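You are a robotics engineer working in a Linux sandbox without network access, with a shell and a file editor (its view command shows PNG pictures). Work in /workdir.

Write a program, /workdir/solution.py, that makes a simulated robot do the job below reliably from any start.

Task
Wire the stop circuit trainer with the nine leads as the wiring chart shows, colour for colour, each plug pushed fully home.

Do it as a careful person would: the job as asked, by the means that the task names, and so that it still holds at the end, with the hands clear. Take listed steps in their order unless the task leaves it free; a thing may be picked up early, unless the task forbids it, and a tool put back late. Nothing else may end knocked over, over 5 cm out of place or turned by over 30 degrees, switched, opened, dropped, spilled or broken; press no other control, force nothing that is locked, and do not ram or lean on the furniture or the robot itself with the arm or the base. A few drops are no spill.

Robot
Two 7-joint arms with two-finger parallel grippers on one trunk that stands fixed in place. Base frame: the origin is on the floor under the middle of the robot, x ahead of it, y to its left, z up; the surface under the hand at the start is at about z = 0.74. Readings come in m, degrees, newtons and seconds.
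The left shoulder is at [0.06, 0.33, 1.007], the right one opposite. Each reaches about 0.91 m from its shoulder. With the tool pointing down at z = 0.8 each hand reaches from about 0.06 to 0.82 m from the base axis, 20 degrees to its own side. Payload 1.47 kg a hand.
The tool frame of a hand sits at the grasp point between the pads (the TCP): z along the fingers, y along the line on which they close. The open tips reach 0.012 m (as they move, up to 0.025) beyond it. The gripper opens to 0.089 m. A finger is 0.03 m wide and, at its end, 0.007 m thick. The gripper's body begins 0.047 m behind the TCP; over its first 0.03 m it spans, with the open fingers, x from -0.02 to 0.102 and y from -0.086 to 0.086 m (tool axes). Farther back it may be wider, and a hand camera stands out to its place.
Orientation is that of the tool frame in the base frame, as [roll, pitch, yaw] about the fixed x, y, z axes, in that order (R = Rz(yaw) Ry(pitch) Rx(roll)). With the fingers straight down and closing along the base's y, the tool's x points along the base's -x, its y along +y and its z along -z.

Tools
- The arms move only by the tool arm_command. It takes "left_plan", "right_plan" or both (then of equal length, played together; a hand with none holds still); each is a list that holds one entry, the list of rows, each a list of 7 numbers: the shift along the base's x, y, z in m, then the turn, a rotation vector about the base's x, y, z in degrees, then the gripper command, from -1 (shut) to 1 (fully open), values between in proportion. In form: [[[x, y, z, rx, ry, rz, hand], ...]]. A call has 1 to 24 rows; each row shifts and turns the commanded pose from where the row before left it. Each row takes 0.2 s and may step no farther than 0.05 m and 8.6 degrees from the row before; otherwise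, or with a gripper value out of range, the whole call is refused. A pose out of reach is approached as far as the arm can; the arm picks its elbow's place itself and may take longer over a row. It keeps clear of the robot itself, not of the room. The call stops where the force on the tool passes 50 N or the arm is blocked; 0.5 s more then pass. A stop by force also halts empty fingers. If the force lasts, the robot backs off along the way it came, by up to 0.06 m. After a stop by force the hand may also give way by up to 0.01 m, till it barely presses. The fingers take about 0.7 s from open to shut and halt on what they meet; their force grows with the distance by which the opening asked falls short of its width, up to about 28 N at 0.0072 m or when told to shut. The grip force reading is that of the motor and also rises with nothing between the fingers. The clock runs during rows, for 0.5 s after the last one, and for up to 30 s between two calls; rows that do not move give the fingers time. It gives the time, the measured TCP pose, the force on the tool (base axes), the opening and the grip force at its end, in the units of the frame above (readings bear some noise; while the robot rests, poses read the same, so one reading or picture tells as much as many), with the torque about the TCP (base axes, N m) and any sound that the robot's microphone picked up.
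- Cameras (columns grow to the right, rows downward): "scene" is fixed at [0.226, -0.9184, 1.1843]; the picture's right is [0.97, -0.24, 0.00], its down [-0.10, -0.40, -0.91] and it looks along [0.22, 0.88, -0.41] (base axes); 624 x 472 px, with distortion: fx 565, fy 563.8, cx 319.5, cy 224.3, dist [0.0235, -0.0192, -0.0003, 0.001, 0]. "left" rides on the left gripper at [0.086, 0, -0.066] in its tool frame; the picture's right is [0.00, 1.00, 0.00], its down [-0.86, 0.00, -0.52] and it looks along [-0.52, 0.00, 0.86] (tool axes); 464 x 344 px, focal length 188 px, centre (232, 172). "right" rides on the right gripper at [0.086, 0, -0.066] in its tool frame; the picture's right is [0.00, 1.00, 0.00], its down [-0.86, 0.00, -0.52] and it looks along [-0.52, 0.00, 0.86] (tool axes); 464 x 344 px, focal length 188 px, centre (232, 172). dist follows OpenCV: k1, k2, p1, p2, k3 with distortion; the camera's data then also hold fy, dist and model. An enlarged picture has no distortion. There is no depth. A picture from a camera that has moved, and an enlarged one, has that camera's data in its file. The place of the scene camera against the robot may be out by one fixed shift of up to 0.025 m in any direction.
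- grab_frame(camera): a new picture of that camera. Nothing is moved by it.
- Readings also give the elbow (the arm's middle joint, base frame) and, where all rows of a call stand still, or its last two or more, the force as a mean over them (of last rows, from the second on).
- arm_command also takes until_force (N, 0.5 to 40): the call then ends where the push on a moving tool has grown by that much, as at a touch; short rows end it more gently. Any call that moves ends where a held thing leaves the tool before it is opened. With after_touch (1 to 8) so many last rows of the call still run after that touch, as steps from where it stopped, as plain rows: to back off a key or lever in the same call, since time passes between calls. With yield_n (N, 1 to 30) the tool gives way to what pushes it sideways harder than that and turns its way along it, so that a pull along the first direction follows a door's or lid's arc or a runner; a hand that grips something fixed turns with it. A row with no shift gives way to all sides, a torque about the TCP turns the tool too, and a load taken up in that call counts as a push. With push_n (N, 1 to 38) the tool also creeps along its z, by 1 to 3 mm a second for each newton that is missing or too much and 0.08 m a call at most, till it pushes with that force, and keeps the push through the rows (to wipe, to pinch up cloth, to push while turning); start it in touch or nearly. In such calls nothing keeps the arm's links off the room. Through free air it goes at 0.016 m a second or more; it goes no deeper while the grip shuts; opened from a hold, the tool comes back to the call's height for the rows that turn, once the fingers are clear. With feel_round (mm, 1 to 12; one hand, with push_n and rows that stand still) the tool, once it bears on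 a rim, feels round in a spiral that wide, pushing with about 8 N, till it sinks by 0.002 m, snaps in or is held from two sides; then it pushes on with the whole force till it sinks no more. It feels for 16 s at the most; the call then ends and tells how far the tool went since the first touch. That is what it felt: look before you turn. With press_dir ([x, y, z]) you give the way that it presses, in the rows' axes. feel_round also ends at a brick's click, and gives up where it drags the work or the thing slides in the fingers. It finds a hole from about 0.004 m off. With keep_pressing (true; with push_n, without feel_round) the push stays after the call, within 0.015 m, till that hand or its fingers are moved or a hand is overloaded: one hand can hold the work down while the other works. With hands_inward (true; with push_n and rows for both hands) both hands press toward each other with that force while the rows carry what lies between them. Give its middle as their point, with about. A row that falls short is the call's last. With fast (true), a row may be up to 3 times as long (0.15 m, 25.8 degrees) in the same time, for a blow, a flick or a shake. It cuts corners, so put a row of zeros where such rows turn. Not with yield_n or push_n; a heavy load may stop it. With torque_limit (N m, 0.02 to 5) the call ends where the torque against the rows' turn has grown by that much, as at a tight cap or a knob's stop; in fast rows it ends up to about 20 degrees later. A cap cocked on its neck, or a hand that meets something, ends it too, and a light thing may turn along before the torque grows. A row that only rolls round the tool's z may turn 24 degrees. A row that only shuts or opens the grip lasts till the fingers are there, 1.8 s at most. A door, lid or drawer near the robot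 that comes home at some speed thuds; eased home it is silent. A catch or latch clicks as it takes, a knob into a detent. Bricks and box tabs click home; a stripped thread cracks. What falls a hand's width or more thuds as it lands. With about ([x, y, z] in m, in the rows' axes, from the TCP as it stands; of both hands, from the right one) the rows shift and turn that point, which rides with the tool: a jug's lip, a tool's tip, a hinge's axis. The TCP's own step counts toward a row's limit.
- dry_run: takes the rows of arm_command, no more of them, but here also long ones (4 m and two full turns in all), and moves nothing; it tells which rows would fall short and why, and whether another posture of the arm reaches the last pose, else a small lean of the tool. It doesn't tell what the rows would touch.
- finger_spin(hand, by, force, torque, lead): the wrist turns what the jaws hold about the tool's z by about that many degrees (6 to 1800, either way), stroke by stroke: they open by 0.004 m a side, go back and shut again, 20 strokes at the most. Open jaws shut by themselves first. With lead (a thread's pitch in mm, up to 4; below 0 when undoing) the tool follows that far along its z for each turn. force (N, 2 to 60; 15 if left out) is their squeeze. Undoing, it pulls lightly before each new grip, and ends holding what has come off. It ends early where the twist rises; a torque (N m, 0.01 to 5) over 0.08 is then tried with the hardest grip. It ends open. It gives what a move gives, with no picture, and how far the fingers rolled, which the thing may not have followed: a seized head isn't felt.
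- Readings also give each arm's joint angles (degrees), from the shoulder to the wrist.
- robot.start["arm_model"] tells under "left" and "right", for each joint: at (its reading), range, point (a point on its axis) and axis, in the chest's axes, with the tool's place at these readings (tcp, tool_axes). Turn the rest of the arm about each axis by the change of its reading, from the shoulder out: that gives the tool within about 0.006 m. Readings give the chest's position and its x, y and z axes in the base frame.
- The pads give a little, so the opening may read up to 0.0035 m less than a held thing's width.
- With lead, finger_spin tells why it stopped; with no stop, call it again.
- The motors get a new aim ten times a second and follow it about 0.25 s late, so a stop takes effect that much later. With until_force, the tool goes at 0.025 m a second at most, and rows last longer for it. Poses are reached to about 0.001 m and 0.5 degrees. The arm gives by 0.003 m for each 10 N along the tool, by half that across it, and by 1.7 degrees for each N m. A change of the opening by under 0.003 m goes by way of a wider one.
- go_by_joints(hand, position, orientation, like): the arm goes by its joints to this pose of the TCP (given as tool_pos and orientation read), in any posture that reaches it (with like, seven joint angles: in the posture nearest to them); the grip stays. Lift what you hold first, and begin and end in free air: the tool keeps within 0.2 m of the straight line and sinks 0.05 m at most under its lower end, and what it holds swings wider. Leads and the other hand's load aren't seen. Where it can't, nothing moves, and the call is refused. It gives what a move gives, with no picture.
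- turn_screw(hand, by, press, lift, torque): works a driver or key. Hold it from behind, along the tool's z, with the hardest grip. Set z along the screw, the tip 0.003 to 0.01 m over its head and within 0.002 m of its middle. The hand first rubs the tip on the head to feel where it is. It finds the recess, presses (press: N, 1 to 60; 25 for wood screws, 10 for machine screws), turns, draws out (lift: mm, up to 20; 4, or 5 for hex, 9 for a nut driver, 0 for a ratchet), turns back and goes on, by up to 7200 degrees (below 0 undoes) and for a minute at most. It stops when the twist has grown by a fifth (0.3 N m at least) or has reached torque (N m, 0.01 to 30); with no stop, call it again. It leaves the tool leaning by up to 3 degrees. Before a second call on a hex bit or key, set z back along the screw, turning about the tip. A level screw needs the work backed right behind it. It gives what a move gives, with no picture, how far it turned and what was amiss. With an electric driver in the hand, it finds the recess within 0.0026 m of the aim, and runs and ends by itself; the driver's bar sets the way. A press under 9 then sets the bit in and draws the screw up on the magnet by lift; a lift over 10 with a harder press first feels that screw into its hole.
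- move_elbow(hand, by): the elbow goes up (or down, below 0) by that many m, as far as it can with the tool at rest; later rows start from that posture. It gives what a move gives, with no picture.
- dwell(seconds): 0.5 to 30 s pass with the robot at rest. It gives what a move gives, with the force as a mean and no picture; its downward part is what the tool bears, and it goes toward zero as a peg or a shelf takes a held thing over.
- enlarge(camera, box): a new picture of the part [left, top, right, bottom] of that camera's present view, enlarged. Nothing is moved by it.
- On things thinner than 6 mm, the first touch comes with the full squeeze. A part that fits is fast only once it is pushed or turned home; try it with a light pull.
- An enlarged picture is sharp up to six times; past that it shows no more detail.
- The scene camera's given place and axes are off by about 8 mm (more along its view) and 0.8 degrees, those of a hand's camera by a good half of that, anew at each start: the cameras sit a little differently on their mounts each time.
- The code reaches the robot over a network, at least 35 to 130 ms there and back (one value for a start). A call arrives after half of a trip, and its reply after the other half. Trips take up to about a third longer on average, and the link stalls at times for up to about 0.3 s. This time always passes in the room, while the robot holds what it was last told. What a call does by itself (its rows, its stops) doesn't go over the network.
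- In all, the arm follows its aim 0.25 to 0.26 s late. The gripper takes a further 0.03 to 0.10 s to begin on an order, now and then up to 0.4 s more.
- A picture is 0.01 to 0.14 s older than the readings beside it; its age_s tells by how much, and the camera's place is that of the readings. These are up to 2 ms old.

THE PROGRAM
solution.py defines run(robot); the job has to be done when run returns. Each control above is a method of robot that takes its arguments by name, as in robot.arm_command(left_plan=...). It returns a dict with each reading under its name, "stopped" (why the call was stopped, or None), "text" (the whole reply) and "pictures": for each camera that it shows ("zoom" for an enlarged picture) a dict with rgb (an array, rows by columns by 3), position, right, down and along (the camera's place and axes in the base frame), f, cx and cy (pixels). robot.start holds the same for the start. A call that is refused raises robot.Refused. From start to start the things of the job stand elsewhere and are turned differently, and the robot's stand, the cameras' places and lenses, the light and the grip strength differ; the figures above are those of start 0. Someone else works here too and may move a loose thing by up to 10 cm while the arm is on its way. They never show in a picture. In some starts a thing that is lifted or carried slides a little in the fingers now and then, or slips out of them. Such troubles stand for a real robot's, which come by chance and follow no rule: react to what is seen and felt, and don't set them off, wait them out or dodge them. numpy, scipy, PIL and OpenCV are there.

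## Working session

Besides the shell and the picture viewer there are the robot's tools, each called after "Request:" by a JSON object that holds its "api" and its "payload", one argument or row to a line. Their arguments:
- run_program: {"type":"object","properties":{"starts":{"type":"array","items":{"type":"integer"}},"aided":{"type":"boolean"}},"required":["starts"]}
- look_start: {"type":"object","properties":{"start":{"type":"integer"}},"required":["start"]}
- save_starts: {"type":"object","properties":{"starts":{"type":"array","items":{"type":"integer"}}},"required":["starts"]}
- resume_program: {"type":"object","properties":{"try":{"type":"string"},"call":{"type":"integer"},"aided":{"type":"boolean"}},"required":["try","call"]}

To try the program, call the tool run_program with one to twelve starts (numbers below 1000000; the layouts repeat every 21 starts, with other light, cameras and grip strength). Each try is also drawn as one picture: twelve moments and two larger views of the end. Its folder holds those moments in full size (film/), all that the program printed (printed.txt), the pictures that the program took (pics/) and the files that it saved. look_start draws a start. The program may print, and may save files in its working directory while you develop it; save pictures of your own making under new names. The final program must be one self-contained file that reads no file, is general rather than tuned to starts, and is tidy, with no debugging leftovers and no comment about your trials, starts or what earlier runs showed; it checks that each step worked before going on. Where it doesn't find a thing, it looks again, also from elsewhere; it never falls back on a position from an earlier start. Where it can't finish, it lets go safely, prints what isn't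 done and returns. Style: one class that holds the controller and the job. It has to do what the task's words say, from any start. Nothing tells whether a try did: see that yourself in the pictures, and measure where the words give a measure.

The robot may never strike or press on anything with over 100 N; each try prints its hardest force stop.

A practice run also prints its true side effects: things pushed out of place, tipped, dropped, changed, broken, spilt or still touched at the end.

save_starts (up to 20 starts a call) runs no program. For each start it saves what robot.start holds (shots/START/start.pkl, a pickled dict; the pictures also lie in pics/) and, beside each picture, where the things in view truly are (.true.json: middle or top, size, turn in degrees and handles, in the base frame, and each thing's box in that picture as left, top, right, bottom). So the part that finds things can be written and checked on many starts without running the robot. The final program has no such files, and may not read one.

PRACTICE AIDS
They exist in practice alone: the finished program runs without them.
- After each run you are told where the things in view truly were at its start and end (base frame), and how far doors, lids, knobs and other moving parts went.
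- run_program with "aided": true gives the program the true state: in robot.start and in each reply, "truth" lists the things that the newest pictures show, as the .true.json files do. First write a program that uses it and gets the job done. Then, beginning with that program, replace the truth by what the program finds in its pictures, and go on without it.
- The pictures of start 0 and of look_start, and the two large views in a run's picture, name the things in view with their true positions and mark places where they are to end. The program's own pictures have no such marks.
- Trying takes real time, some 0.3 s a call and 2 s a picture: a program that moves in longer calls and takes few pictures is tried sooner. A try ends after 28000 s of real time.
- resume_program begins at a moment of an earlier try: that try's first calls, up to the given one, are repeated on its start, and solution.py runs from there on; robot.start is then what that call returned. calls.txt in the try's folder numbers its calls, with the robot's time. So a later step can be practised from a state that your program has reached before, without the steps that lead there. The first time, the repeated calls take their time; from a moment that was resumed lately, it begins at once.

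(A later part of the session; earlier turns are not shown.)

```bash
cd /workdir/dev; cat core.py
```

```text
import cv2
import numpy as np
from scipy import ndimage, optimize
from scipy.spatial.transform import Rotation

cv2.setNumThreads(1)


class Core:
    HANDS = ("left", "right")
    SOCKETS = {
        "A": (0, 90), "C": (-40, 90), "B": (-80, 90), "D": (-120, 90),
        "E": (0, 0), "F": (-40, 0), "G": (-80, 0), "H": (-120, 0),
        "V+": (0, -85), "V-": (-40, -85), "IN": (-80, -85), "OUT": (-120, -85),
        "J": (0, -170), "M": (-40, -170), "P": (-120, -170),
        "K": (0, -225), "N": (-40, -225), "R": (-120, -225)}
    FACE = 0.0347
    RING = 0.00825
    WALL = 0.55
    EYE = np.array([0.0862, 0.0, -0.0658])
    EYE_TILT = 31.15
    SPAN = 0.089

    def __init__(self, robot):
        self.robot = robot
        self.reading = robot.start
        self.model = robot.start["arm_model"]
        self.chest = np.array(robot.start["chest position"]), np.array(robot.start["chest axes"]).T
        self.sockets = {n: np.array([x / 1000, y / 1000, self.FACE]) for n, (x, y) in self.SOCKETS.items()}
        self.mount = {h: np.zeros(9) for h in self.HANDS}
        self.bias = {h: np.zeros(3) for h in self.HANDS}
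        self.opening = {h: self.SPAN for h in self.HANDS}
        self.aim = {h: self.measured(h) for h in self.HANDS}
        self.wall, self.working = np.inf, None
        self.set_frame([0.0, 0.0, 0.74, 0.0])

    def note(self, *words):
        pass

    # ------------------------------------------------------------ frames and poses

    @staticmethod
    def unit(v):
        v = np.asarray(v, float)
        return v / (np.linalg.norm(v, axis=-1, keepdims=True) + 1e-12)

    @staticmethod
    def heading(yaw):
        return np.stack([np.cos(np.radians(yaw)), np.sin(np.radians(yaw)), np.zeros_like(yaw, float)], -1)

    @staticmethod
    def bearing(v):
        v = np.asarray(v)
        return np.degrees(np.arctan2(v[..., 1], v[..., 0]))

    @staticmethod
    def wrap(angle):
        return (angle + 180) % 360 - 180

    @staticmethod
    def axes(pose):
        """Tool axes of a pose (x, y, z, yaw of the camera's side, its lift, roll)."""
        angles = np.asarray(pose, float)[..., 3:] * [1, -1, 1] + [0, 0, 180]
        return Rotation.from_euler("ZYX", angles, degrees=True).as_matrix()

    def set_frame(self, frame):
        """Work in the bench's frame: on the table under socket E, x toward the chart."""
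        self.frame = np.array(frame, float)
        self.origin, self.turn = self.frame[:3], Rotation.from_euler("z", frame[3]).as_matrix()
        place, turn = self.turn.T @ (self.chest[0] - self.origin), self.turn.T @ self.chest[1]
        self.arms = {}
        for hand, m in self.model.items():
            axis = self.unit(m["axis"]) @ turn.T
            skew = np.array([np.cross(np.eye(3), a) for a in axis])
            self.arms[hand] = dict(
                at=np.radians(m["at"]), range=np.radians(m["range"]), point=np.array(m["point"]) @ turn.T + place,
                axis=axis, skew=skew, skew2=skew @ skew, tcp=turn @ m["tcp"] + place,
                tool=turn @ np.array(m["tool_axes"]).T)

    def measured(self, hand):
        turn = Rotation.from_euler("xyz", self.reading[hand + "_orientation"], degrees=True)
        return np.array(self.reading[hand + "_tool_pos"], float), turn.as_matrix()

    def to_pose(self, hand, place, turn):
        yaw, tilt, roll = Rotation.from_matrix(self.turn.T @ turn).as_euler("ZYX", degrees=True)
        return np.r_[self.turn.T @ (place + self.bias[hand] - self.origin), yaw, -tilt, self.wrap(roll - 180)]

    def pose(self, hand):
        return self.to_pose(hand, *self.measured(hand))

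    def aimed(self, hand):
        return self.to_pose(hand, *self.aim[hand])

    def joints(self, hand):
        return np.radians(self.reading[hand + "_joint angles"])

    def width(self, hand):
        return self.reading[hand + "_grip_width"]

    def force(self, hand):
        return self.turn.T @ self.reading[hand + "_wrist_force"]

    def other(self, hand):
        return self.HANDS[1 - self.HANDS.index(hand)]

    # ------------------------------------------------------------ kinematics

    def forward(self, hand, q):
        arm, n = self.arms[hand], len(q)
        turn, shift = np.broadcast_to(np.eye(3), (n, 3, 3)), np.zeros((n, 3))
        points, axes = np.empty((n, 7, 3)), np.empty((n, 7, 3))
        d = (q - arm["at"])[..., None, None]
        steps = np.eye(3) + np.sin(d) * arm["skew"] + (1 - np.cos(d)) * arm["skew2"]
        for j in range(7):
            points[:, j], axes[:, j] = turn @ arm["point"][j] + shift, turn @ arm["axis"][j]
            turn = turn @ steps[:, j]
            shift = points[:, j] - turn @ arm["point"][j]
        return turn @ arm["tcp"] + shift, turn @ arm["tool"], points, axes

    def inverse(self, hand, place, turn, q, rounds, weight=np.ones(7)):
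        """Least-motion steps toward the poses, as the arm's own controller takes them."""
        low, high = self.arms[hand]["range"].T
        for k in range(rounds + 1):
            p, r, points, axes = self.forward(hand, q)
            miss = np.hstack([place - p, np.cross(r, turn, axis=1).sum(2) / 2])
            if k == rounds:
                return q, np.linalg.norm(miss, axis=1) + (3 - (r * turn).sum((1, 2)) > 0.5)
            jac = np.concatenate([np.cross(axes, p[:, None] - points), axes], 2) * weight[:, None]
            step = weight * (jac @ np.linalg.solve(jac.swapaxes(1, 2) @ jac + 1e-4 * np.eye(6), miss[..., None]))[..., 0]
            q = np.clip(q + step / np.maximum(1, np.abs(step).max(1, keepdims=True) / 0.4), low, high)

    def balls(self, hand, q):
        """The arm and the gripper's body as balls: centres (n, m, 3) and radii."""
        tcp, tool, p, a = self.forward(hand, q)
        side = a[:, 3] * 0.06 * np.sign(np.cross(p[:, 3] - p[:, 1], p[:, 5] - p[:, 3]) * a[:, 3]).sum(1, keepdims=True).clip(-1, 1)
        mix = lambda i, j, t: p[:, i] * (1 - t) + p[:, j] * t
        parts = [(mix(1, 3, 0.5), 0.065), (p[:, 3], 0.06), (p[:, 3] + side, 0.06), (p[:, 3] - side, 0.05),
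                 (mix(3, 5, 0.33), 0.085), (mix(3, 5, 0.66), 0.07), (p[:, 5], 0.085), (p[:, 6], 0.055)]
        parts += [(tcp + tool @ c, r) for c, r in (
            ((0, 0, -0.12), 0.05), ((0, 0.03, -0.07), 0.03), ((0, -0.03, -0.07), 0.03), ((0.088, 0, -0.075), 0.026))]
        return np.stack([c for c, _ in parts], 1), np.array([r for _, r in parts])

    def room_gap(self, points):
        """Distance of points from the table, the wall and the chart."""
        x, y, z = np.moveaxis(points, -1, 0)
        return np.minimum(np.minimum(z, self.wall - y), self.chart_gap(points))

    def chart_gap(self, points):
        if not np.isfinite(self.wall):
            return np.full(points.shape[:-1], np.inf)
        return (0.30 - points[..., 0]) * 0.9 + points[..., 2] * 0.42

    def strain(self, hand, q, beside=True):
        """How awkward postures are; 1 and more is not to be used."""
        low, high = self.arms[hand]["range"].T
        centres, radii = self.balls(hand, q)
        gap = (self.room_gap(centres) - radii).min(1)
        if beside:
            theirs, sizes = self.balls(self.other(hand), self.joints(self.other(hand))[None])
            apart = np.linalg.norm(centres[:, :, None] - theirs[0], axis=3) - radii[:, None] - sizes
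            gap = np.minimum(gap, apart.min((1, 2)) - 0.02)
        slack = np.degrees(np.minimum(q - low, high - q))
        worst = np.stack([(0.035 - gap) / 0.03, (45 - slack[:, [0, 1, 2, 4, 6]].min(1)) / 30,
                          (20 - slack[:, 3]) / 12, (22 - np.degrees(q[:, 5])) / 14, (55 - np.degrees(q[:, 3])) / 20])
        return worst.max(0).clip(0)

    def postures(self, hand, poses, beside=True):
        """The least awkward posture for each pose, and its strain."""
        poses, arm = np.atleast_2d(poses), self.arms[hand]
        swings = np.radians([0, -25, 25, -55, 55])
        many = np.repeat(poses, len(swings), 0)
        swing = np.tile(swings, len(poses))
        away = self.bearing(many[:, :3] - arm["point"][0])
        q = np.zeros((len(many), 7)) + np.radians([0, 5, 0, 120, 0, 55, 0])
        q[:, 0] = np.radians(away + np.degrees(self.frame[3])) * arm["axis"][0, 2]
        _, tool, _, axes = self.forward(hand, q)
        q[:, 6] = np.radians(self.wrap(many[:, 3] - self.bearing(tool[:, :, 0])) * np.sign(axes[:, 6, 2])).clip(-2.8, 2.8)
        q[:, 0], q[:, 2] = q[:, 0] - swing, swing
        q, miss = self.inverse(hand, many[:, :3], self.axes(many), q, 14, np.array([1.0, 1, 0, 1, 1, 1, 1]))
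        strain = self.strain(hand, q, beside) + 9 * (miss > 0.002)
        best = (strain + 0.15 * np.abs(swing)).reshape(len(poses), -1).argmin(1) + len(swings) * np.arange(len(poses))
        return q[best], strain[best]

    def follow(self, hand, q, paths, beside=True):
        """Play paths (n, k, 6) from postures q; gives the last postures and the worst strain."""
        worst = np.zeros(len(paths))
        for a, b in zip(paths.swapaxes(0, 1)[:-1], paths.swapaxes(0, 1)[1:]):
            n = int(np.ceil(max(np.abs(b - a)[:, :3].max() / 0.06, np.abs(b - a)[:, 3:].max() / 15, 1)))
            for k in range(1, n + 1):
                pose = a + (b - a) * k / n
                q, miss = self.inverse(hand, pose[:, :3], self.axes(pose), q, 3)
                worst = np.maximum(worst, self.strain(hand, q, beside) + 9 * (miss > 0.004))
        return q, worst

    def route(self, hand, poses):
        """The poses with the whole turns of yaw that the arm follows best from here, and the strain."""
        here, poses = self.aimed(hand), np.array(poses, float).reshape(-1, 6)
        poses[:, 3] += here[3] + self.wrap(poses[0, 3] - here[3]) - poses[0, 3]
        round_ = poses - np.array([0, 0, 0, 360, 0, 0]) * np.sign(poses[0, 3] - here[3])
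        options = [poses] + [round_] * bool(abs(poses[0, 3] - here[3]) > 50)
        paths = np.array([np.vstack([here, p]) for p in options])
        q = self.joints(hand)[None]
        strain = self.follow(hand, np.repeat(q, len(paths), 0), paths)[1]
        best = int(np.argmin(strain + 0.3 * np.arange(len(paths))))
        return options[best], strain[best]

    # ------------------------------------------------------------ motion

    def command(self, hand, rows, **options):
        """Play rows, and keep track of the pose that the arm now aims for; false if they were cut short."""
        self.reading = self.robot.arm_command(**{hand + "_plan": [rows]}, **options)
        (place, turn), (now, turned) = self.aim[hand], self.measured(hand)
        places = np.cumsum([place] + [row[:3] for row in rows], 0)
        if self.reading["stopped"] or "out of reach" in self.reading["text"] or "push_n" in options:
            line = np.linspace(places[:-1], places[1:], 30).reshape(-1, 3)
            nearest = line[np.linalg.norm(line - now, axis=1).argmin()]
            self.aim[hand] = nearest if "row's line" in self.reading["text"] else now, turned
            return False
        for row in rows:
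            turn = Rotation.from_rotvec(row[3:6], degrees=True).as_matrix() @ turn
        trust = 0.15 * (not any(rows[-1][:6]) and np.linalg.norm(self.force(hand)) < 2.5)
        turn = Rotation.from_rotvec(trust * Rotation.from_matrix(turned @ turn.T).as_rotvec()).as_matrix() @ turn
        self.aim[hand] = places[-1] + trust * (now - places[-1]), turn
        return True

    def move(self, hand, poses=(), opening=None, step=0.045, turn=8.0, rest=0, **options):
        """Straight moves through the poses; false if they were cut short."""
        if opening is not None:
            self.opening[hand] = opening
        grip = float(np.clip(2 * self.opening[hand] / self.SPAN - 1, -1, 1))
        last, rows = self.aimed(hand), []
        poses = np.array(poses, float).reshape(-1, 6)
        if len(poses):
            last[3] += 360 * np.round((poses[0, 3] - last[3]) / 360) * (not options.pop("unwound", False))
        for pose in poses:
            n = int(np.ceil(max(np.linalg.norm((pose - last)[:3]) / step, np.linalg.norm((pose - last)[3:]) / turn, 1)))
            turns = Rotation.from_matrix(self.turn @ self.axes(np.linspace(last, pose, n + 1)))
            for spin in (turns[1:] * turns[:-1].inv()).as_rotvec(degrees=True):
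                scale = min(1.0, 8.55 / (np.linalg.norm(spin) + 1e-9))
                rows.append([*(self.turn @ (pose - last)[:3] / n).tolist(), *(spin * scale).tolist(), grip])
            last = pose
        rows += [[0.0] * 6 + [grip]] * (rest or not rows)
        return all(self.command(hand, rows[k:k + 24], **options) for k in range(0, len(rows), 24))

    def travel(self, hand, poses, **options):
        """A move that is checked against the arm's limits and the room first."""
        poses, strain = self.route(hand, poses)
        return strain < 1 and self.move(hand, poses, unwound=True, **options)

    def jump(self, hand, pose, q=None):
        """Go by the joints to a fresh posture, through free air."""
        if q is None:
            (q,), (strain,) = self.postures(hand, pose)
            if strain >= 1:
                return False
        place = self.turn @ pose[:3] + self.origin - self.bias[hand]
        turn = Rotation.from_matrix(self.turn @ self.axes(pose))
        try:
            self.reading = self.robot.go_by_joints(
                hand=hand, position=place.tolist(), orientation=turn.as_euler("xyz", degrees=True).tolist(),
                like=np.degrees(q).tolist())
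        except self.robot.Refused as refusal:
            self.note("jump refused", refusal)
            return False
        stopped = self.reading["stopped"]
        self.aim[hand] = self.measured(hand) if stopped else (place, turn.as_matrix())
        return not stopped

    def reach(self, hand, pose, q=None):
        """Bring the empty hand to a pose in free air, in a good posture."""
        pose = np.array(pose, float)
        if q is None:
            (q,), (strain,) = self.postures(hand, pose)
            if strain >= 1:
                return False
        poses, strain = self.route(hand, pose)
        now = self.joints(hand)
        end = self.follow(hand, now[None], np.vstack([self.aimed(hand), poses])[None])[0][0]
        if strain < 0.8 and np.abs(end - q).max() < 0.6:
            return self.move(hand, poses, unwound=True, rest=1)
        between = np.linspace(now, q, 12)
        centres, radii = self.balls(hand, between)
        lowest = self.forward(hand, between)[0][:, 2].min()
        if (self.room_gap(centres) - radii)[1:].min() > 0.005 and lowest > min(0.11, pose[2], self.pose(hand)[2]) - 0.01:
            if self.jump(hand, pose, q):
                return True
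        return strain < 1 and self.move(hand, poses, unwound=True, rest=1)

    # ------------------------------------------------------------ cameras

    def eye_pose(self, eye, yaw, tilt):
        """The pose that puts the camera at eye."""
        pose = np.array([0, 0, 0, yaw, tilt, 0], float)
        pose[:3] = eye - self.axes(pose) @ self.EYE
        return pose

    def camera(self, view):
        """Place and axes (rows: right, down, along) of a view's camera, as calibrated."""
        axes, mount = np.array([view["right"], view["down"], view["along"]]), self.mount[view["hand"]]
        place = view["position"] + mount[:3] @ axes + mount[6:]
        return self.turn.T @ (place - self.origin), Rotation.from_rotvec(mount[3:6]).as_matrix() @ axes @ self.turn

    def matrix(self, view):
        place, axes = self.camera(view)
        lens = np.array([[view["f"], 0, view["cx"] - 0.5], [0, view["f"], view["cy"] - 0.5], [0, 0, 1]])
        return lens @ np.c_[axes, -axes @ place]

    def project(self, view, points):
        m = self.matrix(view)
        p = np.asarray(points) @ m[:, :3].T + m[:, 3]
        return p[..., :2] / np.maximum(p[..., 2:], 1e-3)

    def picture(self, hand, box):
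        """An enlarged picture of a part of the hand camera's view."""
        view = dict(self.robot.enlarge(camera=hand, box=[int(round(b)) for b in box])["pictures"]["zoom"])
        view.update(hand=hand, tool=self.measured(hand), width=self.width(hand))
        return view

    def look(self, hand, point, span):
        """A picture about span wide of what lies round the point."""
        lens, pose = self.lens[hand], self.pose(hand)
        tilt = np.radians(self.EYE_TILT)
        axes = np.array([[0, 1, 0], [-np.cos(tilt), 0, -np.sin(tilt)], [-np.sin(tilt), 0, np.cos(tilt)]])
        seen = axes @ ((point - pose[:3]) @ self.axes(pose) - self.EYE) - self.mount[hand][:3]
        size = 2 * np.array([lens["cx"], lens["cy"]])
        half = size / 2 * np.clip(lens["f"] * span / seen[2] / size[0], 1 / 6, 1)
        middle = np.clip(size / 2 + lens["f"] * seen[:2] / seen[2], half, size - half)
        return self.picture(hand, np.r_[middle - half, middle + half])

    def flatten(self, view, image, z, corner, shape, pitch):
        """What the view shows of a level plane; rows run along x and columns along y."""
        plane = np.array([[0, pitch, corner[0]], [pitch, 0, corner[1]], [0, 0, z], [0, 0, 1]])
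        return cv2.warpPerspective(image, self.matrix(view) @ plane, (shape[1], shape[0]),
                                   flags=cv2.INTER_LINEAR | cv2.WARP_INVERSE_MAP)

    @staticmethod
    def sample(image, pixels):
        flat = pixels.reshape(-1, 2)
        values = ndimage.map_coordinates(image, [flat[:, 1], flat[:, 0]], output=np.float32, order=1, cval=np.nan)
        return values.reshape(pixels.shape[:-1])

    # ------------------------------------------------------------ the trainer

    def find_trainer(self, views):
        """Match the pattern of sockets to the dark rings in the views, and set the frame by it."""
        pitch, corner, shape = 0.002, np.array([0.1, -0.7]), (330, 700)
        offsets = np.array(list(self.sockets.values()))[:, :2]
        radius = np.hypot(*np.mgrid[-8:9, -8:9]) * pitch
        inner, outer = (np.exp(-((radius - r) / 0.0015) ** 2) for r in (0.005, 0.0115))
        rings = np.zeros(shape, np.float32)
        for view in views:
            grey = self.flatten(view, view["rgb"][..., 1].astype(np.float32), self.FACE, corner, shape, pitch)
            dark, light = (cv2.filter2D(grey, -1, k / k.sum()) for k in (inner, outer))
            dullest = cv2.erode(cv2.blur(grey, (2, 2)), (np.abs(radius - 0.012) < 0.001).astype(np.uint8))
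            rings = np.maximum(rings, np.clip((light - dark) / (light + 20), 0, 0.4) * (dullest > 0.3 * light))
        rings = cv2.GaussianBlur(cv2.dilate(rings, np.ones((3, 3))), (0, 0), 1)
        padded, best = np.pad(rings, 150), (0,)
        for yaw in np.radians(np.arange(-40, 40.1, 1.25)):
            cells = np.round(offsets @ [[np.cos(yaw), np.sin(yaw)], [-np.sin(yaw), np.cos(yaw)]] / pitch).astype(int) + 150
            score = sum(padded[i:i + shape[0], j:j + shape[1]] for i, j in cells) / len(cells)
            if score.max() > best[0]:
                best = score.max(), corner + pitch * np.array(np.unravel_index(score.argmax(), shape)), yaw
        self.note("trainer", best)
        if best[0] < 0.2:
            return False
        self.set_frame([*best[1], self.origin[2], best[2]])
        return True

    def ring(self, view, centre, search):
        """The pixel at the middle of the socket's ring that lies near centre, or None."""
        grey = view["rgb"][..., 1]
        spokes = self.heading(np.arange(0, 360, 11.25))
        if search:
            grid = np.mgrid[-search:search:21j, -search:search:21j, 0:1].reshape(3, -1).T + centre
            dark, light = (self.sample(grey, self.project(view, grid[:, None] + r * spokes[::2]))
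                           for r in (self.RING - 0.002, self.RING + 0.0015))
            centre = grid[np.argmax(np.nan_to_num(np.sort(light - dark, 1)[:, :12].mean(1)))]
        radii = self.RING + np.linspace(-0.0024, 0.0018, 29)
        for _ in range(2):
            profile = self.sample(grey, self.project(view, centre + spokes[:, None] * radii[:, None]))
            if np.isnan(profile).any():
                return None
            dark, light = np.median(profile[:, 0]), np.median(profile[:, -1])
            clean = (profile[:, -1] > 0.8 * light) & (profile[:, 0] < dark + 0.25 * (light - dark))
            if clean.sum() < 24 or dark > 0.6 * light:
                return None
            edge = radii[-1] - np.trapezoid(((profile - dark) / (light - dark)).clip(0, 1), radii)
            fit = np.linalg.lstsq(np.c_[spokes[:, :2], np.ones(len(spokes))][clean], edge[clean], rcond=None)[0]
            centre = centre + [fit[0], fit[1], 0]
        return self.project(view, centre)

    def calibrate(self, views, search):
        """Fit the cameras' mounts and the bench's frame to the sockets that the views show."""
        places = np.array(list(self.sockets.values()))
        found = [[(p, self.ring(v, p, search)) for p in places] for v in views]
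        found = [(v, np.array([p for p, u in f if u is not None]), np.array([u for _, u in f if u is not None]))
                 for v, f in zip(views, found) if sum(u is not None for _, u in f) >= 3]
        frame = self.frame.copy()

        def misses(x):
            self.mount = dict(zip(self.HANDS, x[:18].reshape(2, 9)))
            self.origin, self.turn = frame[:3] + x[18:21], Rotation.from_euler("z", frame[3] + x[21]).as_matrix()
            seen = [(self.project(v, p) - u).ravel() * np.linalg.norm(p[0] - self.camera(v)[0]) / v["f"] for v, p, u in found]
            return np.concatenate(seen + [x[:18] * np.tile([0.03] * 3 + [0.015] * 3 + [0.1] * 3, 2)]) * 1000

        fit = optimize.least_squares(misses, np.r_[self.mount["left"], self.mount["right"], np.zeros(4)],
                                     loss="soft_l1", f_scale=0.2, x_scale=0.01)
        error = np.median(np.abs(misses(fit.x)[:-18])) if found else np.inf
        self.set_frame(frame + fit.x[18:])
        for hand in self.HANDS:
            shifts = [v["position"] - v["tool"][1] @ self.EYE - v["tool"][0] for v in views if v["hand"] == hand]
            self.bias[hand] = self.mount[hand][6:] + np.mean(shifts or [np.zeros(3)], 0)
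        self.note("calibrated", [len(p) for _, p, _ in found], error, self.frame, self.mount, self.bias)
        return error < 0.4, [v for v, _, _ in found]

    def park(self, hand):
        """Hold the hand high on its own side, out of the other's way."""
        shoulder = self.arms[hand]["point"][0]
        outward = 1 if hand == "left" else -1
        for swing in (35, 15, 0, -15, -30, -45):
            yaw = outward * swing - np.degrees(self.frame[3])
            pose = np.r_[shoulder[:2] + 0.36 * self.heading(yaw)[:2], 0.42, yaw, 0, 0]
            (q,), (strain,) = self.postures(hand, pose, False)
            if strain < 0.5:
                break
        if np.linalg.norm(self.pose(hand)[:3] - pose[:3]) > 0.02:
            self.reach(hand, pose, q)

    def engage(self, hand):
        """Make room for this hand's work."""
        if self.working != hand:
            self.park(self.other(hand))
            self.working = hand

    def viewpoints(self, hand, centre, span):
        """Poses from which the hand's camera sees a place from four sides, with their postures."""
        height = centre[2] + np.clip(0.16 + 0.32 * span, 0.22, 0.33)
        ring = 0.42 * (height - centre[2]) * np.array([(0, 1, 0), (1, 0, 0), (0, -1, 0), (-1, 0, 0)])
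        inward = self.unit((self.arms[hand]["point"][0] - centre) * [1, 1, 0])
        poses = []
        for offset in ring:
            for shift in (0, 0.05, 0.1, -0.05, -0.1):
                eye = np.r_[centre[:2], height] + offset + shift * inward
                poses.append(self.eye_pose(eye, 0, 12 - np.degrees(np.arctan2(eye[0] - centre[0], height - centre[2]))))
        q, strain = self.postures(hand, np.array(poses), False)
        best = (strain.reshape(4, 5).clip(0.6) + 0.05 * np.arange(5)).argmin(1) + 5 * np.arange(4)
        return [(poses[k], q[k]) for k in best if strain[k] < 1]

    def inspect(self, hand, centre, span):
        """Pictures of a place from several sides."""
        self.engage(hand)
        stops, views = self.viewpoints(hand, centre, span), []
        first = int(np.argmin([np.abs(pose - self.pose(hand))[:3].sum() for pose, _ in stops] or [0]))
        for pose, q in stops[first:] + stops[:first]:
            if self.reach(hand, pose, q):
                views.append(self.look(hand, centre, span))
        return views

    def set_up(self):
        """Find the trainer, then calibrate both hand cameras on its sockets; gives the pictures taken."""
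        self.lens = {h: self.robot.start["pictures"][h] for h in self.HANDS}
        views = [dict(self.lens[h], hand=h) for h in self.HANDS]
        for y in (None, self.pose("right")[1], -0.4, -0.15):
            if y is not None and self.reach("right", self.eye_pose([0.36, y, 0.42], 0, 22)):
                views.append(self.picture("right", (0, 0, 464, 344)))
            if self.find_trainer(views):
                break
        else:
            return []
        self.wall, views = self.WALL, []
        middle = np.array([-0.06, -0.07, self.FACE])
        for hand, side in zip(self.HANDS, (0.1, -0.2)):
            self.engage(hand)
            towards = self.bearing(middle - self.arms[hand]["point"][0])
            for yaw, tilt, far in ((-110, -18, 0.27), (-55, 25, 0.22), (55, 5, 0.2), (110, -18, 0.27)):
                pose = np.array([0, 0, 0, towards + yaw, tilt, 0])
                sight = self.axes(pose) @ [-0.3, 0, 0.954]
                pose = self.eye_pose(middle - far * sight, pose[3], tilt)
                if pose[2] > 0.09 and self.reach(hand, pose):
                    views.append(self.look(hand, middle, 0.36))
            for x, y, z, tilt in ((-0.12, 0.12, 0.2, 10), (0.04, 0.0, 0.2, 10), (-0.12, -0.12, 0.2, 10), (-0.2, 0.0, 0.3, 10)):
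                if self.reach(hand, self.eye_pose(middle + [x + 0.06, y + side / 2 + 0.035, z], 0, tilt)):
                    views.append(self.look(hand, middle, 0.36))
            self.calibrate(views, 0.012)
        good, views = self.calibrate(views, 0.003)
        return views if good else []
```

```bash
cd /workdir/dev; cat see.py
```

```text
from core import *
from scipy.spatial import cKDTree
from types import SimpleNamespace as Record


class See(Core):
    COLOURS = ("yellow", "green", "blue", "red", "black")
    CHROMA = ((0.17, -1.3, 0.42), (-0.75, -0.6, 0.33), (-0.35, 0.62, 0.3), (1.15, -0.12, 0.33))
    PANEL = (-0.150, 0.050, -0.255, 0.165, 0.0347)
    RAIL = (0.099, 0.121, -0.365, 0.275, 0.022)
    TABS = (-0.080, -0.020, -0.276, 0.186, 0.005)
    STOP = (-0.067, -0.033, 0.118, 0.152, 0.052)
    LAMP = (-0.099, -0.073, -0.227, -0.201, 0.042)
    TABLE = (-0.185, 0.33, -0.64, 0.55)
    PROFILE = np.array([(0, 5.3), (0.7, 6), (28, 6), (30, 4.6)]) / 1000
    BARREL, LENGTH, OUTLET, LEAD = 0.030, 0.048, 0.021, 0.395
    TIPS = 0.0255
    CELL = 0.002

    # ------------------------------------------------------------ what a picture shows

    def floor(self, points, margin=0.0):
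        """Height of the fixed surface under points."""
        height = np.zeros(np.shape(points)[:-1])
        for x0, x1, y0, y1, top in (self.TABS, self.RAIL, self.PANEL, self.LAMP, self.STOP):
            x, y = points[..., 0], points[..., 1]
            height = np.where((x > x0 - margin) & (x < x1 + margin) & (y > y0 - margin) & (y < y1 + margin), top, height)
        return height

    @staticmethod
    def corners(x, y, z):
        return np.array(np.meshgrid(x, y, z)).reshape(3, -1).T

    def outline(self, view, points, grow=0):
        """The mask of the points' convex hull in the view."""
        mask = np.zeros(view["rgb"].shape[:2], np.uint8)
        hull = cv2.convexHull((self.project(view, points).clip(-2e4, 2e4) * 16).astype(np.int32))
        cv2.fillConvexPoly(mask, hull, 1, shift=4)
        return (cv2.dilate(mask, np.ones((2 * grow + 1,) * 2, np.uint8)) if grow else mask) > 0

    def backdrop(self, view):
        """For each pixel the point of the fixed scene that it looks at, and whether that is an upright side."""
        eye, axes = self.camera(view)
        rows, columns = view["rgb"].shape[:2]
        u, v = (np.arange(columns) + 0.5 - view["cx"]) / view["f"], (np.arange(rows) + 0.5 - view["cy"]) / view["f"]
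        ray = (axes[0, :, None, None] * u + axes[1, :, None, None] * v[:, None] + axes[2, :, None, None]).astype(np.float32)
        inverse = 1 / np.where(np.abs(ray) < 1e-6, 1e-6, ray)
        x, y, z = eye.tolist()
        far, side = np.where(ray[2] < -0.05, -z * inverse[2], 9), np.zeros((rows, columns), bool)
        for x0, x1, y0, y1, top in (self.RAIL, self.PANEL):
            a, b, c, d = (x0 - x) * inverse[0], (x1 - x) * inverse[0], (y0 - y) * inverse[1], (y1 - y) * inverse[1]
            wall, lid = np.maximum(np.minimum(a, b), np.minimum(c, d)), (top - z) * inverse[2]
            enter = np.maximum(wall, lid)
            hit = (enter < np.minimum(np.maximum(a, b), np.maximum(c, d))) & (enter < far) & (lid > 0)
            far, side = np.where(hit, enter, far), np.where(hit, wall > lid, side)
        return eye.astype(np.float32)[:, None, None] + far * ray, side

    def study(self, view):
        """Add to a view how like each lead colour its pixels are, and what hides them."""
        if "like" in view:
            return view
        rgb = cv2.GaussianBlur(view["rgb"].astype(np.float32), (0, 0), 0.5) + 4
        (x, y, z), side = self.backdrop(view)
        scale = view["f"] / self.camera(view)[0][2]
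        spread = lambda mask, m: cv2.dilate(mask.astype(np.uint8), np.ones((2 * int(m * scale + 1) + 1,) * 2, np.uint8)) > 0
        face, rail = ~side & (z > 0.03), ~side & (z > 0.01) & (z < 0.03)
        hand, pose = np.zeros_like(side), self.to_pose(view["hand"], *view["tool"])
        gap, tips = view["width"] / 2 - 0.0005, self.tips(view["width"])
        for sign in (1, -1):
            for thick, low, high in ((0.008, -0.016, tips + 0.0005), (0.015, -0.03, tips - 0.009), (0.045, -0.045, tips - 0.036)):
                box = self.corners((-0.0155, 0.0155), (sign * gap, sign * (gap + thick)), (low, high))
                hand |= self.outline(view, pose[:3] + box @ self.axes(pose).T, 2)
        hand |= self.outline(view, pose[:3] + self.corners((-0.02, 0.03), (-0.05, 0.05), (-0.047,)) @ self.axes(pose).T, 2)
        a, b = np.log(rgb[..., 0] / rgb[..., 1]), np.log(rgb[..., 2] / rgb[..., 1])
        along = np.array([(a * p + b * q) / (p * p + q * q) for p, q, _ in self.CHROMA])
        nearest = np.argmax(along * np.hypot(*np.array(self.CHROMA, np.float32).T[:2])[:, None, None], 0)
        along[0] -= 0.13 * spread(face & (y > 0.052), 0.001)
        like = [np.clip(0.5 + (along[k] - least) / 0.2, 0, 1) * (nearest == k) for k, (*_, least) in enumerate(self.CHROMA)]
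        grey, tinted = rgb.max(2), np.max(like, 0)
        table = (z < 0.001) & (x > self.TABLE[0]) & (x < 0.29) & (y > self.TABLE[2]) & (y < self.TABLE[3])
        plain = ~hand & (tinted < 0.1)
        murky = spread(side | ((x > self.TABS[0]) & (x < self.TABS[1]) & (y > self.TABS[2] - 0.002) & (y < self.TABS[3] + 0.002) & table), 0.0012)
        murky |= spread(~(table | face | rail), 0.001)
        murky |= rail & (np.hypot(x - 0.11, (y + 0.045) % 0.034 - 0.017) < 0.0045)
        murky |= face & (cv2.remap(self.print, (y - self.PANEL[2]) * 2000, (x - self.PANEL[0]) * 2000, cv2.INTER_NEAREST) > 0)
        floors = [m & plain & ~murky for m in (table, rail, face)]
        levels = [(m.sum() * weight, np.percentile(grey[m], 80) / k) for m, k, weight in zip(floors, (1, 0.7, 1.35), (1, 0.1, 3)) if m.any()]
        grey = grey / (max(levels)[1] if levels else 150)
        warmth = cv2.GaussianBlur(a - b, (0, 0), 0.8)
        cold, warm = ((np.median(warmth[m]) - warmth) / 0.16 * k if m.any() else 0 * warmth for m, k in zip(floors, (1, -1)))
        groove = 1 - grey / cv2.morphologyEx(grey, cv2.MORPH_CLOSE, np.ones((2 * int(0.003 * scale + 1) + 1,) * 2, np.uint8))
        dark = np.select([face, rail], [0.5 + (0.75 - grey) * 2, 0.5 * warm.clip(0, 1) + 2 * (0.55 - grey) + 0.5 * groove],
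                         0.8 * cold.clip(-0.3, 1.2) + 1.2 * (0.45 - grey) + 0.8 * groove)
        like.append(np.clip(2 * dark - 0.5, 0, 1) * (1 - cv2.dilate(tinted, np.ones((3, 3), np.uint8))))
        metal = np.where(table & ~murky, cold.clip(0, 1), np.nan)
        hidden = np.where(hand | (x > 0.315) & spread(plain & (warmth < np.median(warmth[table] if table.any() else 0) - 0.08), 0.012), 9, z)
        for k, (x0, x1, y0, y1, top) in ((3, self.STOP), (1, self.LAMP)):
            rim = self.heading(np.arange(0, 360, 30)) * (x1 - x0) / 2 + [(x0 + x1) / 2, (y0 + y1) / 2, 0]
            mask = self.outline(view, np.vstack([rim + [0, 0, top], rim + [0, 0, self.FACE]]))
            hidden[spread(mask, 0.001) & spread((like[k] > 0.1) | (like[4] > 0.1), 0.0005)] = 9
        view.update(like=np.array(like, np.float32), hidden=hidden.astype(np.float32), murky=murky, face=face,
                    grey=grey, metal=metal.astype(np.float32), scale=scale, eye=self.camera(view)[0], lens=self.matrix(view))
        return view

    def learn_print(self, views):
        """Map the dark print on the panel, which is not to be taken for the black lead."""
        self.print, layers = np.zeros((400, 840), np.uint8), []
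        for view in (self.study(dict(v)) for v in views):
            shown = np.where((view["hidden"] < 1) & (view["like"][:4].max(0) < 0.3), view["grey"], np.nan)
            layer = self.flatten(view, shown.astype(np.float32), self.FACE, self.PANEL[::2], self.print.shape, 0.0005)
            layers.append(np.where(layer > 0, layer, np.nan))
        grey = np.nanmedian(layers + [np.ones(self.print.shape)], 0)
        self.print = cv2.dilate((grey < 0.92).astype(np.uint8), cv2.getStructuringElement(cv2.MORPH_ELLIPSE, (5, 5)))

    def tips(self, width):
        """How far the finger tips reach beyond the TCP."""
        return float(np.interp(width, (0.025, 0.04, 0.06, 0.089), (self.TIPS, 0.0245, 0.0215, 0.0128)))

    def read(self, view, image, points, outside=0.0):
        """Values of an image of the view at points of the room."""
        p = points.reshape(-1, 3) @ view["lens"][:, :3].T + view["lens"][:, 3]
        u = np.pad((p[:, :2] / np.maximum(p[:, 2:], 1e-3)).astype(np.float32), ((0, -len(p) % 64), (0, 0)))
        values = cv2.remap(image, u.reshape(-1, 64, 2), None, cv2.INTER_LINEAR, borderValue=outside)
        return values.ravel()[:len(p)].reshape(points.shape[:-1])

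    def evidence(self, view, colour, points):
        """How like the colour the view is at points, and whether it can tell."""
        key = "blind", colour
        if key not in view:
            blind = np.delete(view["like"][:4], [colour] * (colour < 4), 0).max(0)
            view[key] = np.maximum(blind, view["murky"] if colour == 4 else view["like"][4] * ~view["murky"])
        sure = (self.read(view, view["hidden"], points, 9.0) < points[..., 2] + 0.002) & (self.read(view, view[key], points) < 0.5)
        return self.read(view, view["like"][colour], points), sure

    # ------------------------------------------------------------ the leads in space

    def carve(self, views, low, high, top=0.11):
        """Count for each cell of a box the views that show each colour there, and those that show none."""
        low = np.r_[np.maximum(low[:2], (-0.22, -0.65)), 0.0015]
        shape = (np.r_[np.minimum(high[:2], (0.37, 0.55)), top] - low) / self.CELL
        votes = np.zeros(np.ceil(shape[[2, 0, 1]]).astype(int), np.int32)
        for view in map(self.study, views):
            grow = np.ones((2 * int(0.0006 * view["scale"] + 0.6) + 1,) * 2, np.uint8)
            hits = np.array([cv2.dilate((like > 0.5).astype(np.uint8), grow) for like in view["like"]], np.int32)
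            hits[4] &= ~view["murky"]
            coloured = hits[:4].any(0)
            code = (hits << 4 * np.arange(5, dtype=np.int32)[:, None, None]).sum(0, np.int32)
            code += (~coloured & (hits[4] == 0)) * np.int32(1 << 20)
            code += (~coloured & (hits[4] == 0) & ~view["murky"]) * np.int32(1 << 24)
            rays = np.linalg.solve(view["lens"][:, :3], self.corners((0, 464), (0, 344), (1,)).T).T
            for k, plane in enumerate(votes):
                z = low[2] + k * self.CELL
                seen = (view["eye"] + rays * ((z - view["eye"][2]) / np.minimum(rays[:, 2:], -0.1)) - low)[:, :2] / self.CELL
                (i0, j0), (i1, j1) = seen.min(0).clip(0, plane.shape).astype(int), seen.max(0).clip(0, plane.shape).astype(int)
                if i1 > i0 and j1 > j0:
                    if z < 0.06:
                        shown = code * (view["hidden"] < z + 0.0005)
                    level = [[0, self.CELL, low[0] + i0 * self.CELL], [self.CELL, 0, low[1] + j0 * self.CELL], [0, 0, z], [0, 0, 1]]
                    plane[i0:i1, j0:j1] += cv2.warpPerspective(shown, view["lens"] @ level, (j1 - j0, i1 - i0),
                                                               flags=cv2.INTER_NEAREST | cv2.WARP_INVERSE_MAP)
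        scene = Record(views=views, low=low, votes=votes, points=[], plugs=[])
        cells = np.argwhere((votes & 0xEEEEE) > 0)
        points = low + cells[:, [1, 2, 0]] * self.CELL
        for colour in range(5):
            hits, misses = self.tally(votes[tuple(cells.T)], colour)
            there = (hits >= 2 + 4 * misses) & (points[:, 2] > self.floor(points, -0.001))
            if colour == 4:
                there &= (hits >= 3) & (points[:, 2] > self.floor(points) + 0.0012)
            scene.points.append(points[there])
        return scene

    @staticmethod
    def tally(votes, colour):
        return (votes >> 4 * colour) & 15, (votes >> (24 if colour == 4 else 20)) & 15

    def poll(self, scene, colour, points):
        """The views for and against the colour at points."""
        cells = np.round((points - scene.low) / self.CELL).astype(int)[..., [2, 0, 1]]
        inside = ((cells >= 0) & (cells < scene.votes.shape)).all(-1)
        votes = scene.votes[tuple(np.moveaxis(cells * inside[..., None], -1, 0))]
        return self.tally(votes * inside, colour)

    def across(self, axis):
        """Two directions square to the axis and to each other, the first one level."""
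        first = self.unit(np.cross(axis + [1e-6, 0, 0], [0, 0, 1]))
        return first, np.cross(first, axis)

    def contour(self, eye, rear, axis):
        """Points and normals of a barrel's outline as seen from eye."""
        side = self.unit(np.cross(axis, rear - eye))
        sides = np.repeat([side, -side], 8, 0)
        points = [rear + np.tile(np.linspace(0.002, 0.027, 8), 2)[:, None] * axis + 0.006 * sides]
        normals = [sides]
        for end, angles in ((0, -np.radians([25, 50, 70, 90, 110, 130, 155])), (self.BARREL, np.radians([20, 40, 60, 120, 140, 160]))):
            normal = np.outer(np.cos(angles), side) + np.outer(np.sin(angles), np.cross(self.unit(rear + end * axis - eye), side))
            radial = normal - np.outer(normal @ axis, axis)
            s, r = self.PROFILE[np.argmax(np.c_[normal @ axis, np.linalg.norm(radial, axis=1)] @ self.PROFILE.T, 1)].T
            points.append(rear + s[:, None] * axis + r[:, None] * self.unit(radial))
            normals.append(normal)
        return np.vstack(points), np.vstack(normals)

    def fit_barrel(self, views, colour, rear, axis, bands=(0.004, 0.003, 0.002, 0.002), prior=None):
        """Fit a barrel's outline to the edges in the views; gives its pose and how well it is borne out."""
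        first, prior = np.r_[rear + 0.015 * axis, axis], np.diag([0.05] * 3 + [0.001] * 3) if prior is None else prior
        for band in bands:
            rows, offsets, tested, centre = [np.zeros((0, 6))], [[]], 0, rear + 0.015 * axis
            for view in views:
                points, normals = self.contour(view["eye"], rear, axis)
                like, sure = self.evidence(view, colour, points[:, None] + normals[:, None] * np.linspace(-band, band, 13)[:, None])
                sure = sure[:, 3:].all(1)
                like = np.maximum.accumulate(like[:, ::-1], 1)[:, ::-1]
                good = sure & (like[:, 0] > 0.7) & (like[:, -1] < 0.35)
                tested += sure.sum()
                offsets.append((np.trapezoid(like, dx=band / 6) - band)[good])
                rows.append(np.c_[normals, normals * ((points - centre) @ axis)[:, None]][good])
            rows, offsets, step = np.vstack(rows), np.concatenate(offsets), np.zeros(6)
            if len(offsets) < 6:
                return rear, axis, 0.0, 0
            hold = np.vstack([prior, np.r_[0, 0, 0, axis]])
            pull = np.r_[prior @ (first - np.r_[centre, axis]), 0]
            for _ in range(3):
                weight = 1 / np.sqrt(1 + ((offsets - rows @ step) / (0.2 * band)) ** 2)
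                step = np.linalg.lstsq(np.vstack([rows * weight[:, None], hold]), np.r_[offsets * weight, pull], rcond=None)[0]
            axis = self.unit(axis + step[3:])
            rear = centre + step[:3] - 0.015 * axis
        borne = (np.abs(offsets - rows @ step) < 0.0009).sum()
        return rear, axis, borne / max(tested, 1), borne

    def support(self, views, colour, points):
        """Mean likeness to the colour at points, over the views that can tell."""
        like, sure = np.moveaxis(np.array([self.evidence(v, colour, points) for v in views]), 1, 0)
        return ((like * sure).sum(0) + 0.1) / (sure.sum(0) + 0.3)

    def complete_plug(self, views, colour, rear, axis):
        """Tell a barrel's pin end by its outlet and its pin."""
        options = []
        for rear, axis in ((rear, axis), (rear + self.BARREL * axis, -axis)):
            first, second = self.across(axis)
            angles = np.radians(np.arange(0, 360, 10))[:, None]
            ways = np.cos(angles) * first + np.sin(angles) * second
            r, s = np.mgrid[0.008:0.0141:0.002, -0.0018:0.002:0.0018].reshape(2, -1)[..., None]
            points = rear + (self.OUTLET + s) * axis + r * ways[:, None]
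            outlet = (self.support(views, colour, points) * (points[..., 2] > self.floor(points) - 0.001)).mean(1)
            beside = self.support(views, colour, rear + (self.OUTLET + 3 * s[::3]) * axis + r[::3] * ways[:, None])
            beside += self.support(views, colour, rear + (self.OUTLET - 3 * s[::3]) * axis + r[::3] * ways[:, None])
            outlet -= 0.2 * beside.mean(1)
            marks = []
            for view in views:
                side = self.unit(np.cross(axis, rear - view["eye"]))
                points = rear + np.linspace(0.035, 0.045, 6)[:, None, None] * axis + np.linspace(-0.0035, 0.0035, 11)[:, None] * side
                like, sure = self.evidence(view, colour, points)
                grey = np.log(self.read(view, view["grey"], points, 1.0))
                ridge = np.abs(grey - np.linspace(grey[:, 0], grey[:, -1], 11).T)[:, 2:-2].mean(1).clip(0, 0.25)
                metal = self.read(view, view["metal"], points)
                metal = 0.25 * (metal[:, 4:7].mean(1) - metal[:, [0, -1]].min(1)).clip(0, 1)
                marks += list(np.where(np.isnan(metal), ridge, (ridge + 2 * metal) / 3)[(sure & (like < 0.5) | (colour == 4) & sure).all(1)])
            pin = (sum(marks) + 0.2) / (len(marks) + 2)
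            tip = rear + self.LENGTH * axis
            score = outlet.max() + 2.5 * pin - (tip[2] < self.floor(tip, -0.002) - 0.002 and axis[2] > -0.93)
            near = np.exp((outlet - outlet.max()) / 0.04) * (ways @ ways[outlet.argmax()] > 0.7)
            options.append(Record(colour=colour, rear=rear, axis=axis, outlet=self.unit(near @ ways), score=score, stub=outlet.max(), pin=pin))
        worse, plug = sorted(options, key=lambda p: p.score)
        plug.margin, plug.centre = plug.score - worse.score, plug.rear + 0.015 * plug.axis
        return plug

    def showing(self, views, point):
        return [v for v in views if self.read(v, v["hidden"], point[None], 9.0)[0] < point[2] + 0.008]

    def find_plugs(self, scene, colours=range(5)):
        """Find the barrels among the carved cells and fit a plug to each."""
        k = np.arange(90) + 0.5
        axes = self.heading(k * 137.508) * np.sqrt(1 - (k / 90) ** 2)[:, None] + np.outer(k / 90, [0, 0, 1])
        axes = np.vstack([self.heading(np.arange(0, 180, 12.0)), axes[10:], [0, 0, 1]])
        first, second = self.across(axes)
        s, a, b = np.array([(s, a, b) for s in (-0.012, -0.006, 0, 0.006, 0.012)
                            for a, b in ((0.004, 0), (-0.004, 0), (0, 0.004), (0, -0.004))]).T[..., None]
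        body = s * axes[:, None] + a * first[:, None] + b * second[:, None]
        for colour in colours:
            points = scene.points[colour]
            points = points[points[:, 2] > self.floor(points) + 0.003]
            points = points[np.round((points - scene.low) / self.CELL).sum(1) % 2 == 0]

            def filled(p):
                hits, misses = self.poll(scene, colour, p)
                return np.where(hits >= 1 + 4 * misses, np.minimum(0.5 + 0.25 * hits, 1), 0.4 * (misses == 0))

            points = points[filled(points[:, None] + 0.0037 * np.vstack([np.eye(3), -np.eye(3)])).mean(1) > 0.8][:3000]
            if not len(points):
                continue
            fill = np.concatenate([filled(points[i:i + 200, None, None] + body).mean(2) for i in range(0, len(points), 200)])
            score, best = fill.max(1), fill.argmax(1)
            score = score + 0.02 * (np.abs(points[:, 2] - self.floor(points) - 0.006) < 0.002) * (best < 15)
            for _ in range(30):
                k = score.argmax()
                if score[k] < 0.78:
                    break
                views, axis = self.showing(scene.views, points[k]), axes[best[k]]
                rear, axis, quality, borne = self.fit_barrel(views, colour, points[k] - 0.015 * axis, axis)
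                score[np.linalg.norm(points - points[k], axis=1) < 0.0055] = 0
                centre = rear + 0.015 * axis
                rivals = [p for p in scene.plugs if p.colour == colour and self.apart(centre, p.rear, p.axis, self.BARREL) < 0.009]
                if quality < 0.42 or borne < 18 or centre[2] < self.floor(centre, -0.003) + 0.002 or any(p.quality > quality for p in rivals):
                    continue
                plug = self.complete_plug(views, colour, rear, axis)
                plug.quality, plug.borne = quality, borne
                scene.plugs = [p for p in scene.plugs if not any(p is r for r in rivals)] + [plug]
                if quality > 0.6:
                    score[self.apart(points, plug.rear, plug.axis, self.BARREL) < 0.009] = 0
        return scene.plugs

    @staticmethod
    def apart(points, start, axis, length):
        """Distance of points from a straight piece."""
        offset = points - start
        return np.linalg.norm(offset - np.clip(offset @ axis, 0, length)[..., None] * axis, axis=-1)

    def trace(self, scene, plug, ends):
        """Follow the cable from a plug to the likeliest of the other plugs; gives the doubt, that plug and the path."""
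        step, tree = 0.005, cKDTree(np.vstack([scene.points[plug.colour], [9, 9, 9]]))
        bends = np.radians([0] + [9] * 6 + [20] * 10)
        rolls = np.r_[0, np.arange(6) / 6, np.arange(10) / 10] * 2 * np.pi
        paths, ways = (plug.rear + self.OUTLET * plug.axis + 0.012 * plug.outlet)[None, None], plug.outlet[None]
        costs, best = np.zeros(1), (np.inf, None, None)
        for k in range(1, 80):
            first, second = self.across(ways)
            new = (np.cos(bends)[:, None] * ways[:, None] + np.sin(bends)[:, None] * (
                np.cos(rolls)[:, None] * first[:, None] + np.sin(rolls)[:, None] * second[:, None])).reshape(-1, 3)
            points = np.repeat(paths[:, -1], len(bends), 0) + step * new
            off = (tree.query(points, distance_upper_bound=0.005)[0].clip(0.0012, 0.005) - 0.0012) / 0.0038
            hits, misses = self.poll(scene, plug.colour, points)
            cost = off * np.where(misses > hits + 1, 2.0, 0.8) + 3 * (points[:, 2] < self.floor(points, -0.002) - 0.001)
            cost += (costs[:, None] + 0.35 * (bends / bends[-1]) ** 2).ravel()
            if k > 6:
                back = np.linalg.norm(points.reshape(len(paths), 1, -1, 3)[:, :, :1] - paths[:, :-4, None], axis=3).min(1)
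                cost += 0.6 * np.repeat(back[:, 0] < 0.005, len(bends))
            order = np.argsort(cost)
            cells = np.c_[np.round(points[order] / 0.004), np.round(new[order] * 2)] @ 1000.0 ** np.arange(-3, 3)
            keep = order[np.sort(np.unique(cells, return_index=True)[1])[:160]]
            paths, ways, costs = np.concatenate([paths[keep // len(bends)], points[keep, None]], 1), new[keep], cost[keep]
            length = k * step + 0.024
            for end in ends if length > 0.35 else ():
                miss = np.linalg.norm(paths[:, -1] - end.rear - self.OUTLET * end.axis - 0.012 * end.outlet, axis=1)
                doubt = costs + (miss / 0.005) ** 2 + 3 * (1 + ways @ end.outlet) + ((length - self.LEAD) / 0.012) ** 2
                if doubt.min() < best[0]:
                    best = doubt.min(), end, paths[doubt.argmin()]
            if k == 70:
                open_ended = costs[0] + 18, None, paths[0]
        return min(best, open_ended, key=lambda found: found[0])

    def barrel_ends(self, view, colour, rear, axis, sideways, reach):
        """Where the picture puts a barrel's two ends, within reach of their guess, and how clearly."""
        points, normals = self.contour(view["eye"], rear, axis)
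        ends, scores, wide = [], [], 0.0005 + reach / 12
        for arc, end in ((slice(16, 23), rear), (slice(23, 29), rear + self.BARREL * axis)):
            a, b = np.mgrid[-reach:reach:41j, -wide:wide:9j].reshape(2, -1, 1)
            shifts = a * self.unit(np.cross(end - view["eye"], sideways)) + b * sideways
            depths = np.array([-1.5, -1, -0.4, 0.4, 1, 1.5]) * max(0.0006, reach / 10)
            probes = points[arc, None] + normals[arc, None] * depths[:, None] + shifts[:, None, None]
            like, shown = self.read(view, view["like"][colour], probes), self.read(view, view["hidden"], probes, 9.0) < 1
            score = (like * shown)[..., :3].mean(2) * (1 - np.where(shown, like, 0.5)[..., 3:].mean(2))
            score = score.mean(1) * (self.read(view, np.ones_like(view["grey"]), probes).min((1, 2)) > 0.9)
            weight = np.exp((score - score.max()) / 0.02)
            ends.append(end + weight @ shifts / weight.sum())
            scores.append(score.max())
        return ends, min(scores)

    def barrel_run(self, view, colour, rear, axis, sideways):
        """A first guess at a held barrel's ends: those of the longest broad stretch of its colour between the fingers."""
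        centre = rear + 0.015 * axis
        up = self.unit(np.cross(centre - view["eye"], sideways))
        up, steps = up * np.sign(up @ axis), np.arange(-0.04, 0.04, 0.0005)
        probes = centre + steps[:, None, None] * up + np.array([-0.0028, 0.0028])[:, None] * sideways
        like = self.read(view, view["like"][colour], probes) * (self.read(view, view["hidden"], probes, 9.0) < 1)
        runs, n = ndimage.label(ndimage.binary_closing(like.min(1) > 0.5, np.ones(4)))
        if not n:
            return [rear, rear + self.BARREL * axis]
        run = steps[runs == 1 + np.argmax(np.bincount(runs)[1:])]
        inset = min(0.0035, 0.3 * np.ptp(run))
        return [end + (at - (end - centre) @ up) * up for end, at in ((rear, run[0] + inset), (rear + self.BARREL * axis, run[-1] - inset))]

    def pin_tip(self, view, rear, axis, sideways):
        """Where the picture puts the pin's tip, if it stands out from a plain ground."""
        s, side = np.arange(0.039, 0.0561, 0.00025), np.linspace(-0.0045, 0.0045, 37)
        probes = rear + s[:, None, None] * axis + side[:, None] * sideways
        shade = np.log(self.read(view, view["rgb"][..., 1].astype(np.float32), probes) + 10)
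        shade = np.abs(shade - np.linspace(shade[:, :3].mean(1), shade[:, -3:].mean(1), len(side)).T)
        pin = np.clip(shade / max(0.06, 0.5 * np.percentile(shade[:16], 80)) - 0.3, 0, 1)
        width = pin.sum(1) * (side[1] - side[0])
        end = int(np.argmax(width < 0.001))
        if end < 16 or not 0.0025 < np.median(width[:end]) < 0.0052 or width[end + 2:end + 8].mean() > 0.0007:
            return None
        shaft = pin[end - 16:end - 2].mean(0).clip(0, 0.6)
        return rear + (s[end] - 0.0012) * axis + shaft @ side / shaft.sum() * sideways

    def gauge(self, view, colour, rear, axis, anchor):
        """Find a held plug in its hand's picture; anchor (s, normal, level) is a plane through a point of its axis."""
        eye, (s, normal, level) = self.study(view)["eye"], anchor
        sideways = self.axes(self.to_pose(view["hand"], *view["tool"]))[:, 1]

        def place(ends, length):
            def misses(t):
                a, b = t[:, None] * (ends - eye)
                return 1000 * np.array([np.linalg.norm(b - a) - length, (eye + a + (b - a) * s / length) @ normal - level])

            fit = optimize.least_squares(misses, [1.0, 1.0], x_scale=0.01)
            a, b = fit.x[:, None] * (ends - eye)
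            return eye + a, self.unit(b - a), fit.cost < 1

        rear, axis, fits = place(np.array(self.barrel_run(view, colour, rear, axis, sideways)), self.BARREL)
        for reach in (0.005, 0.002, 0.001):
            ends, clear = self.barrel_ends(view, colour, rear, axis, sideways, reach)
            rear, axis, fits = place(np.array(ends), self.BARREL)
        tip = self.pin_tip(view, rear, axis, sideways)
        if tip is not None:
            rear, axis, fits = place(np.array([rear, tip]), self.LENGTH)
        return rear, axis, clear * fits, tip is not None
```

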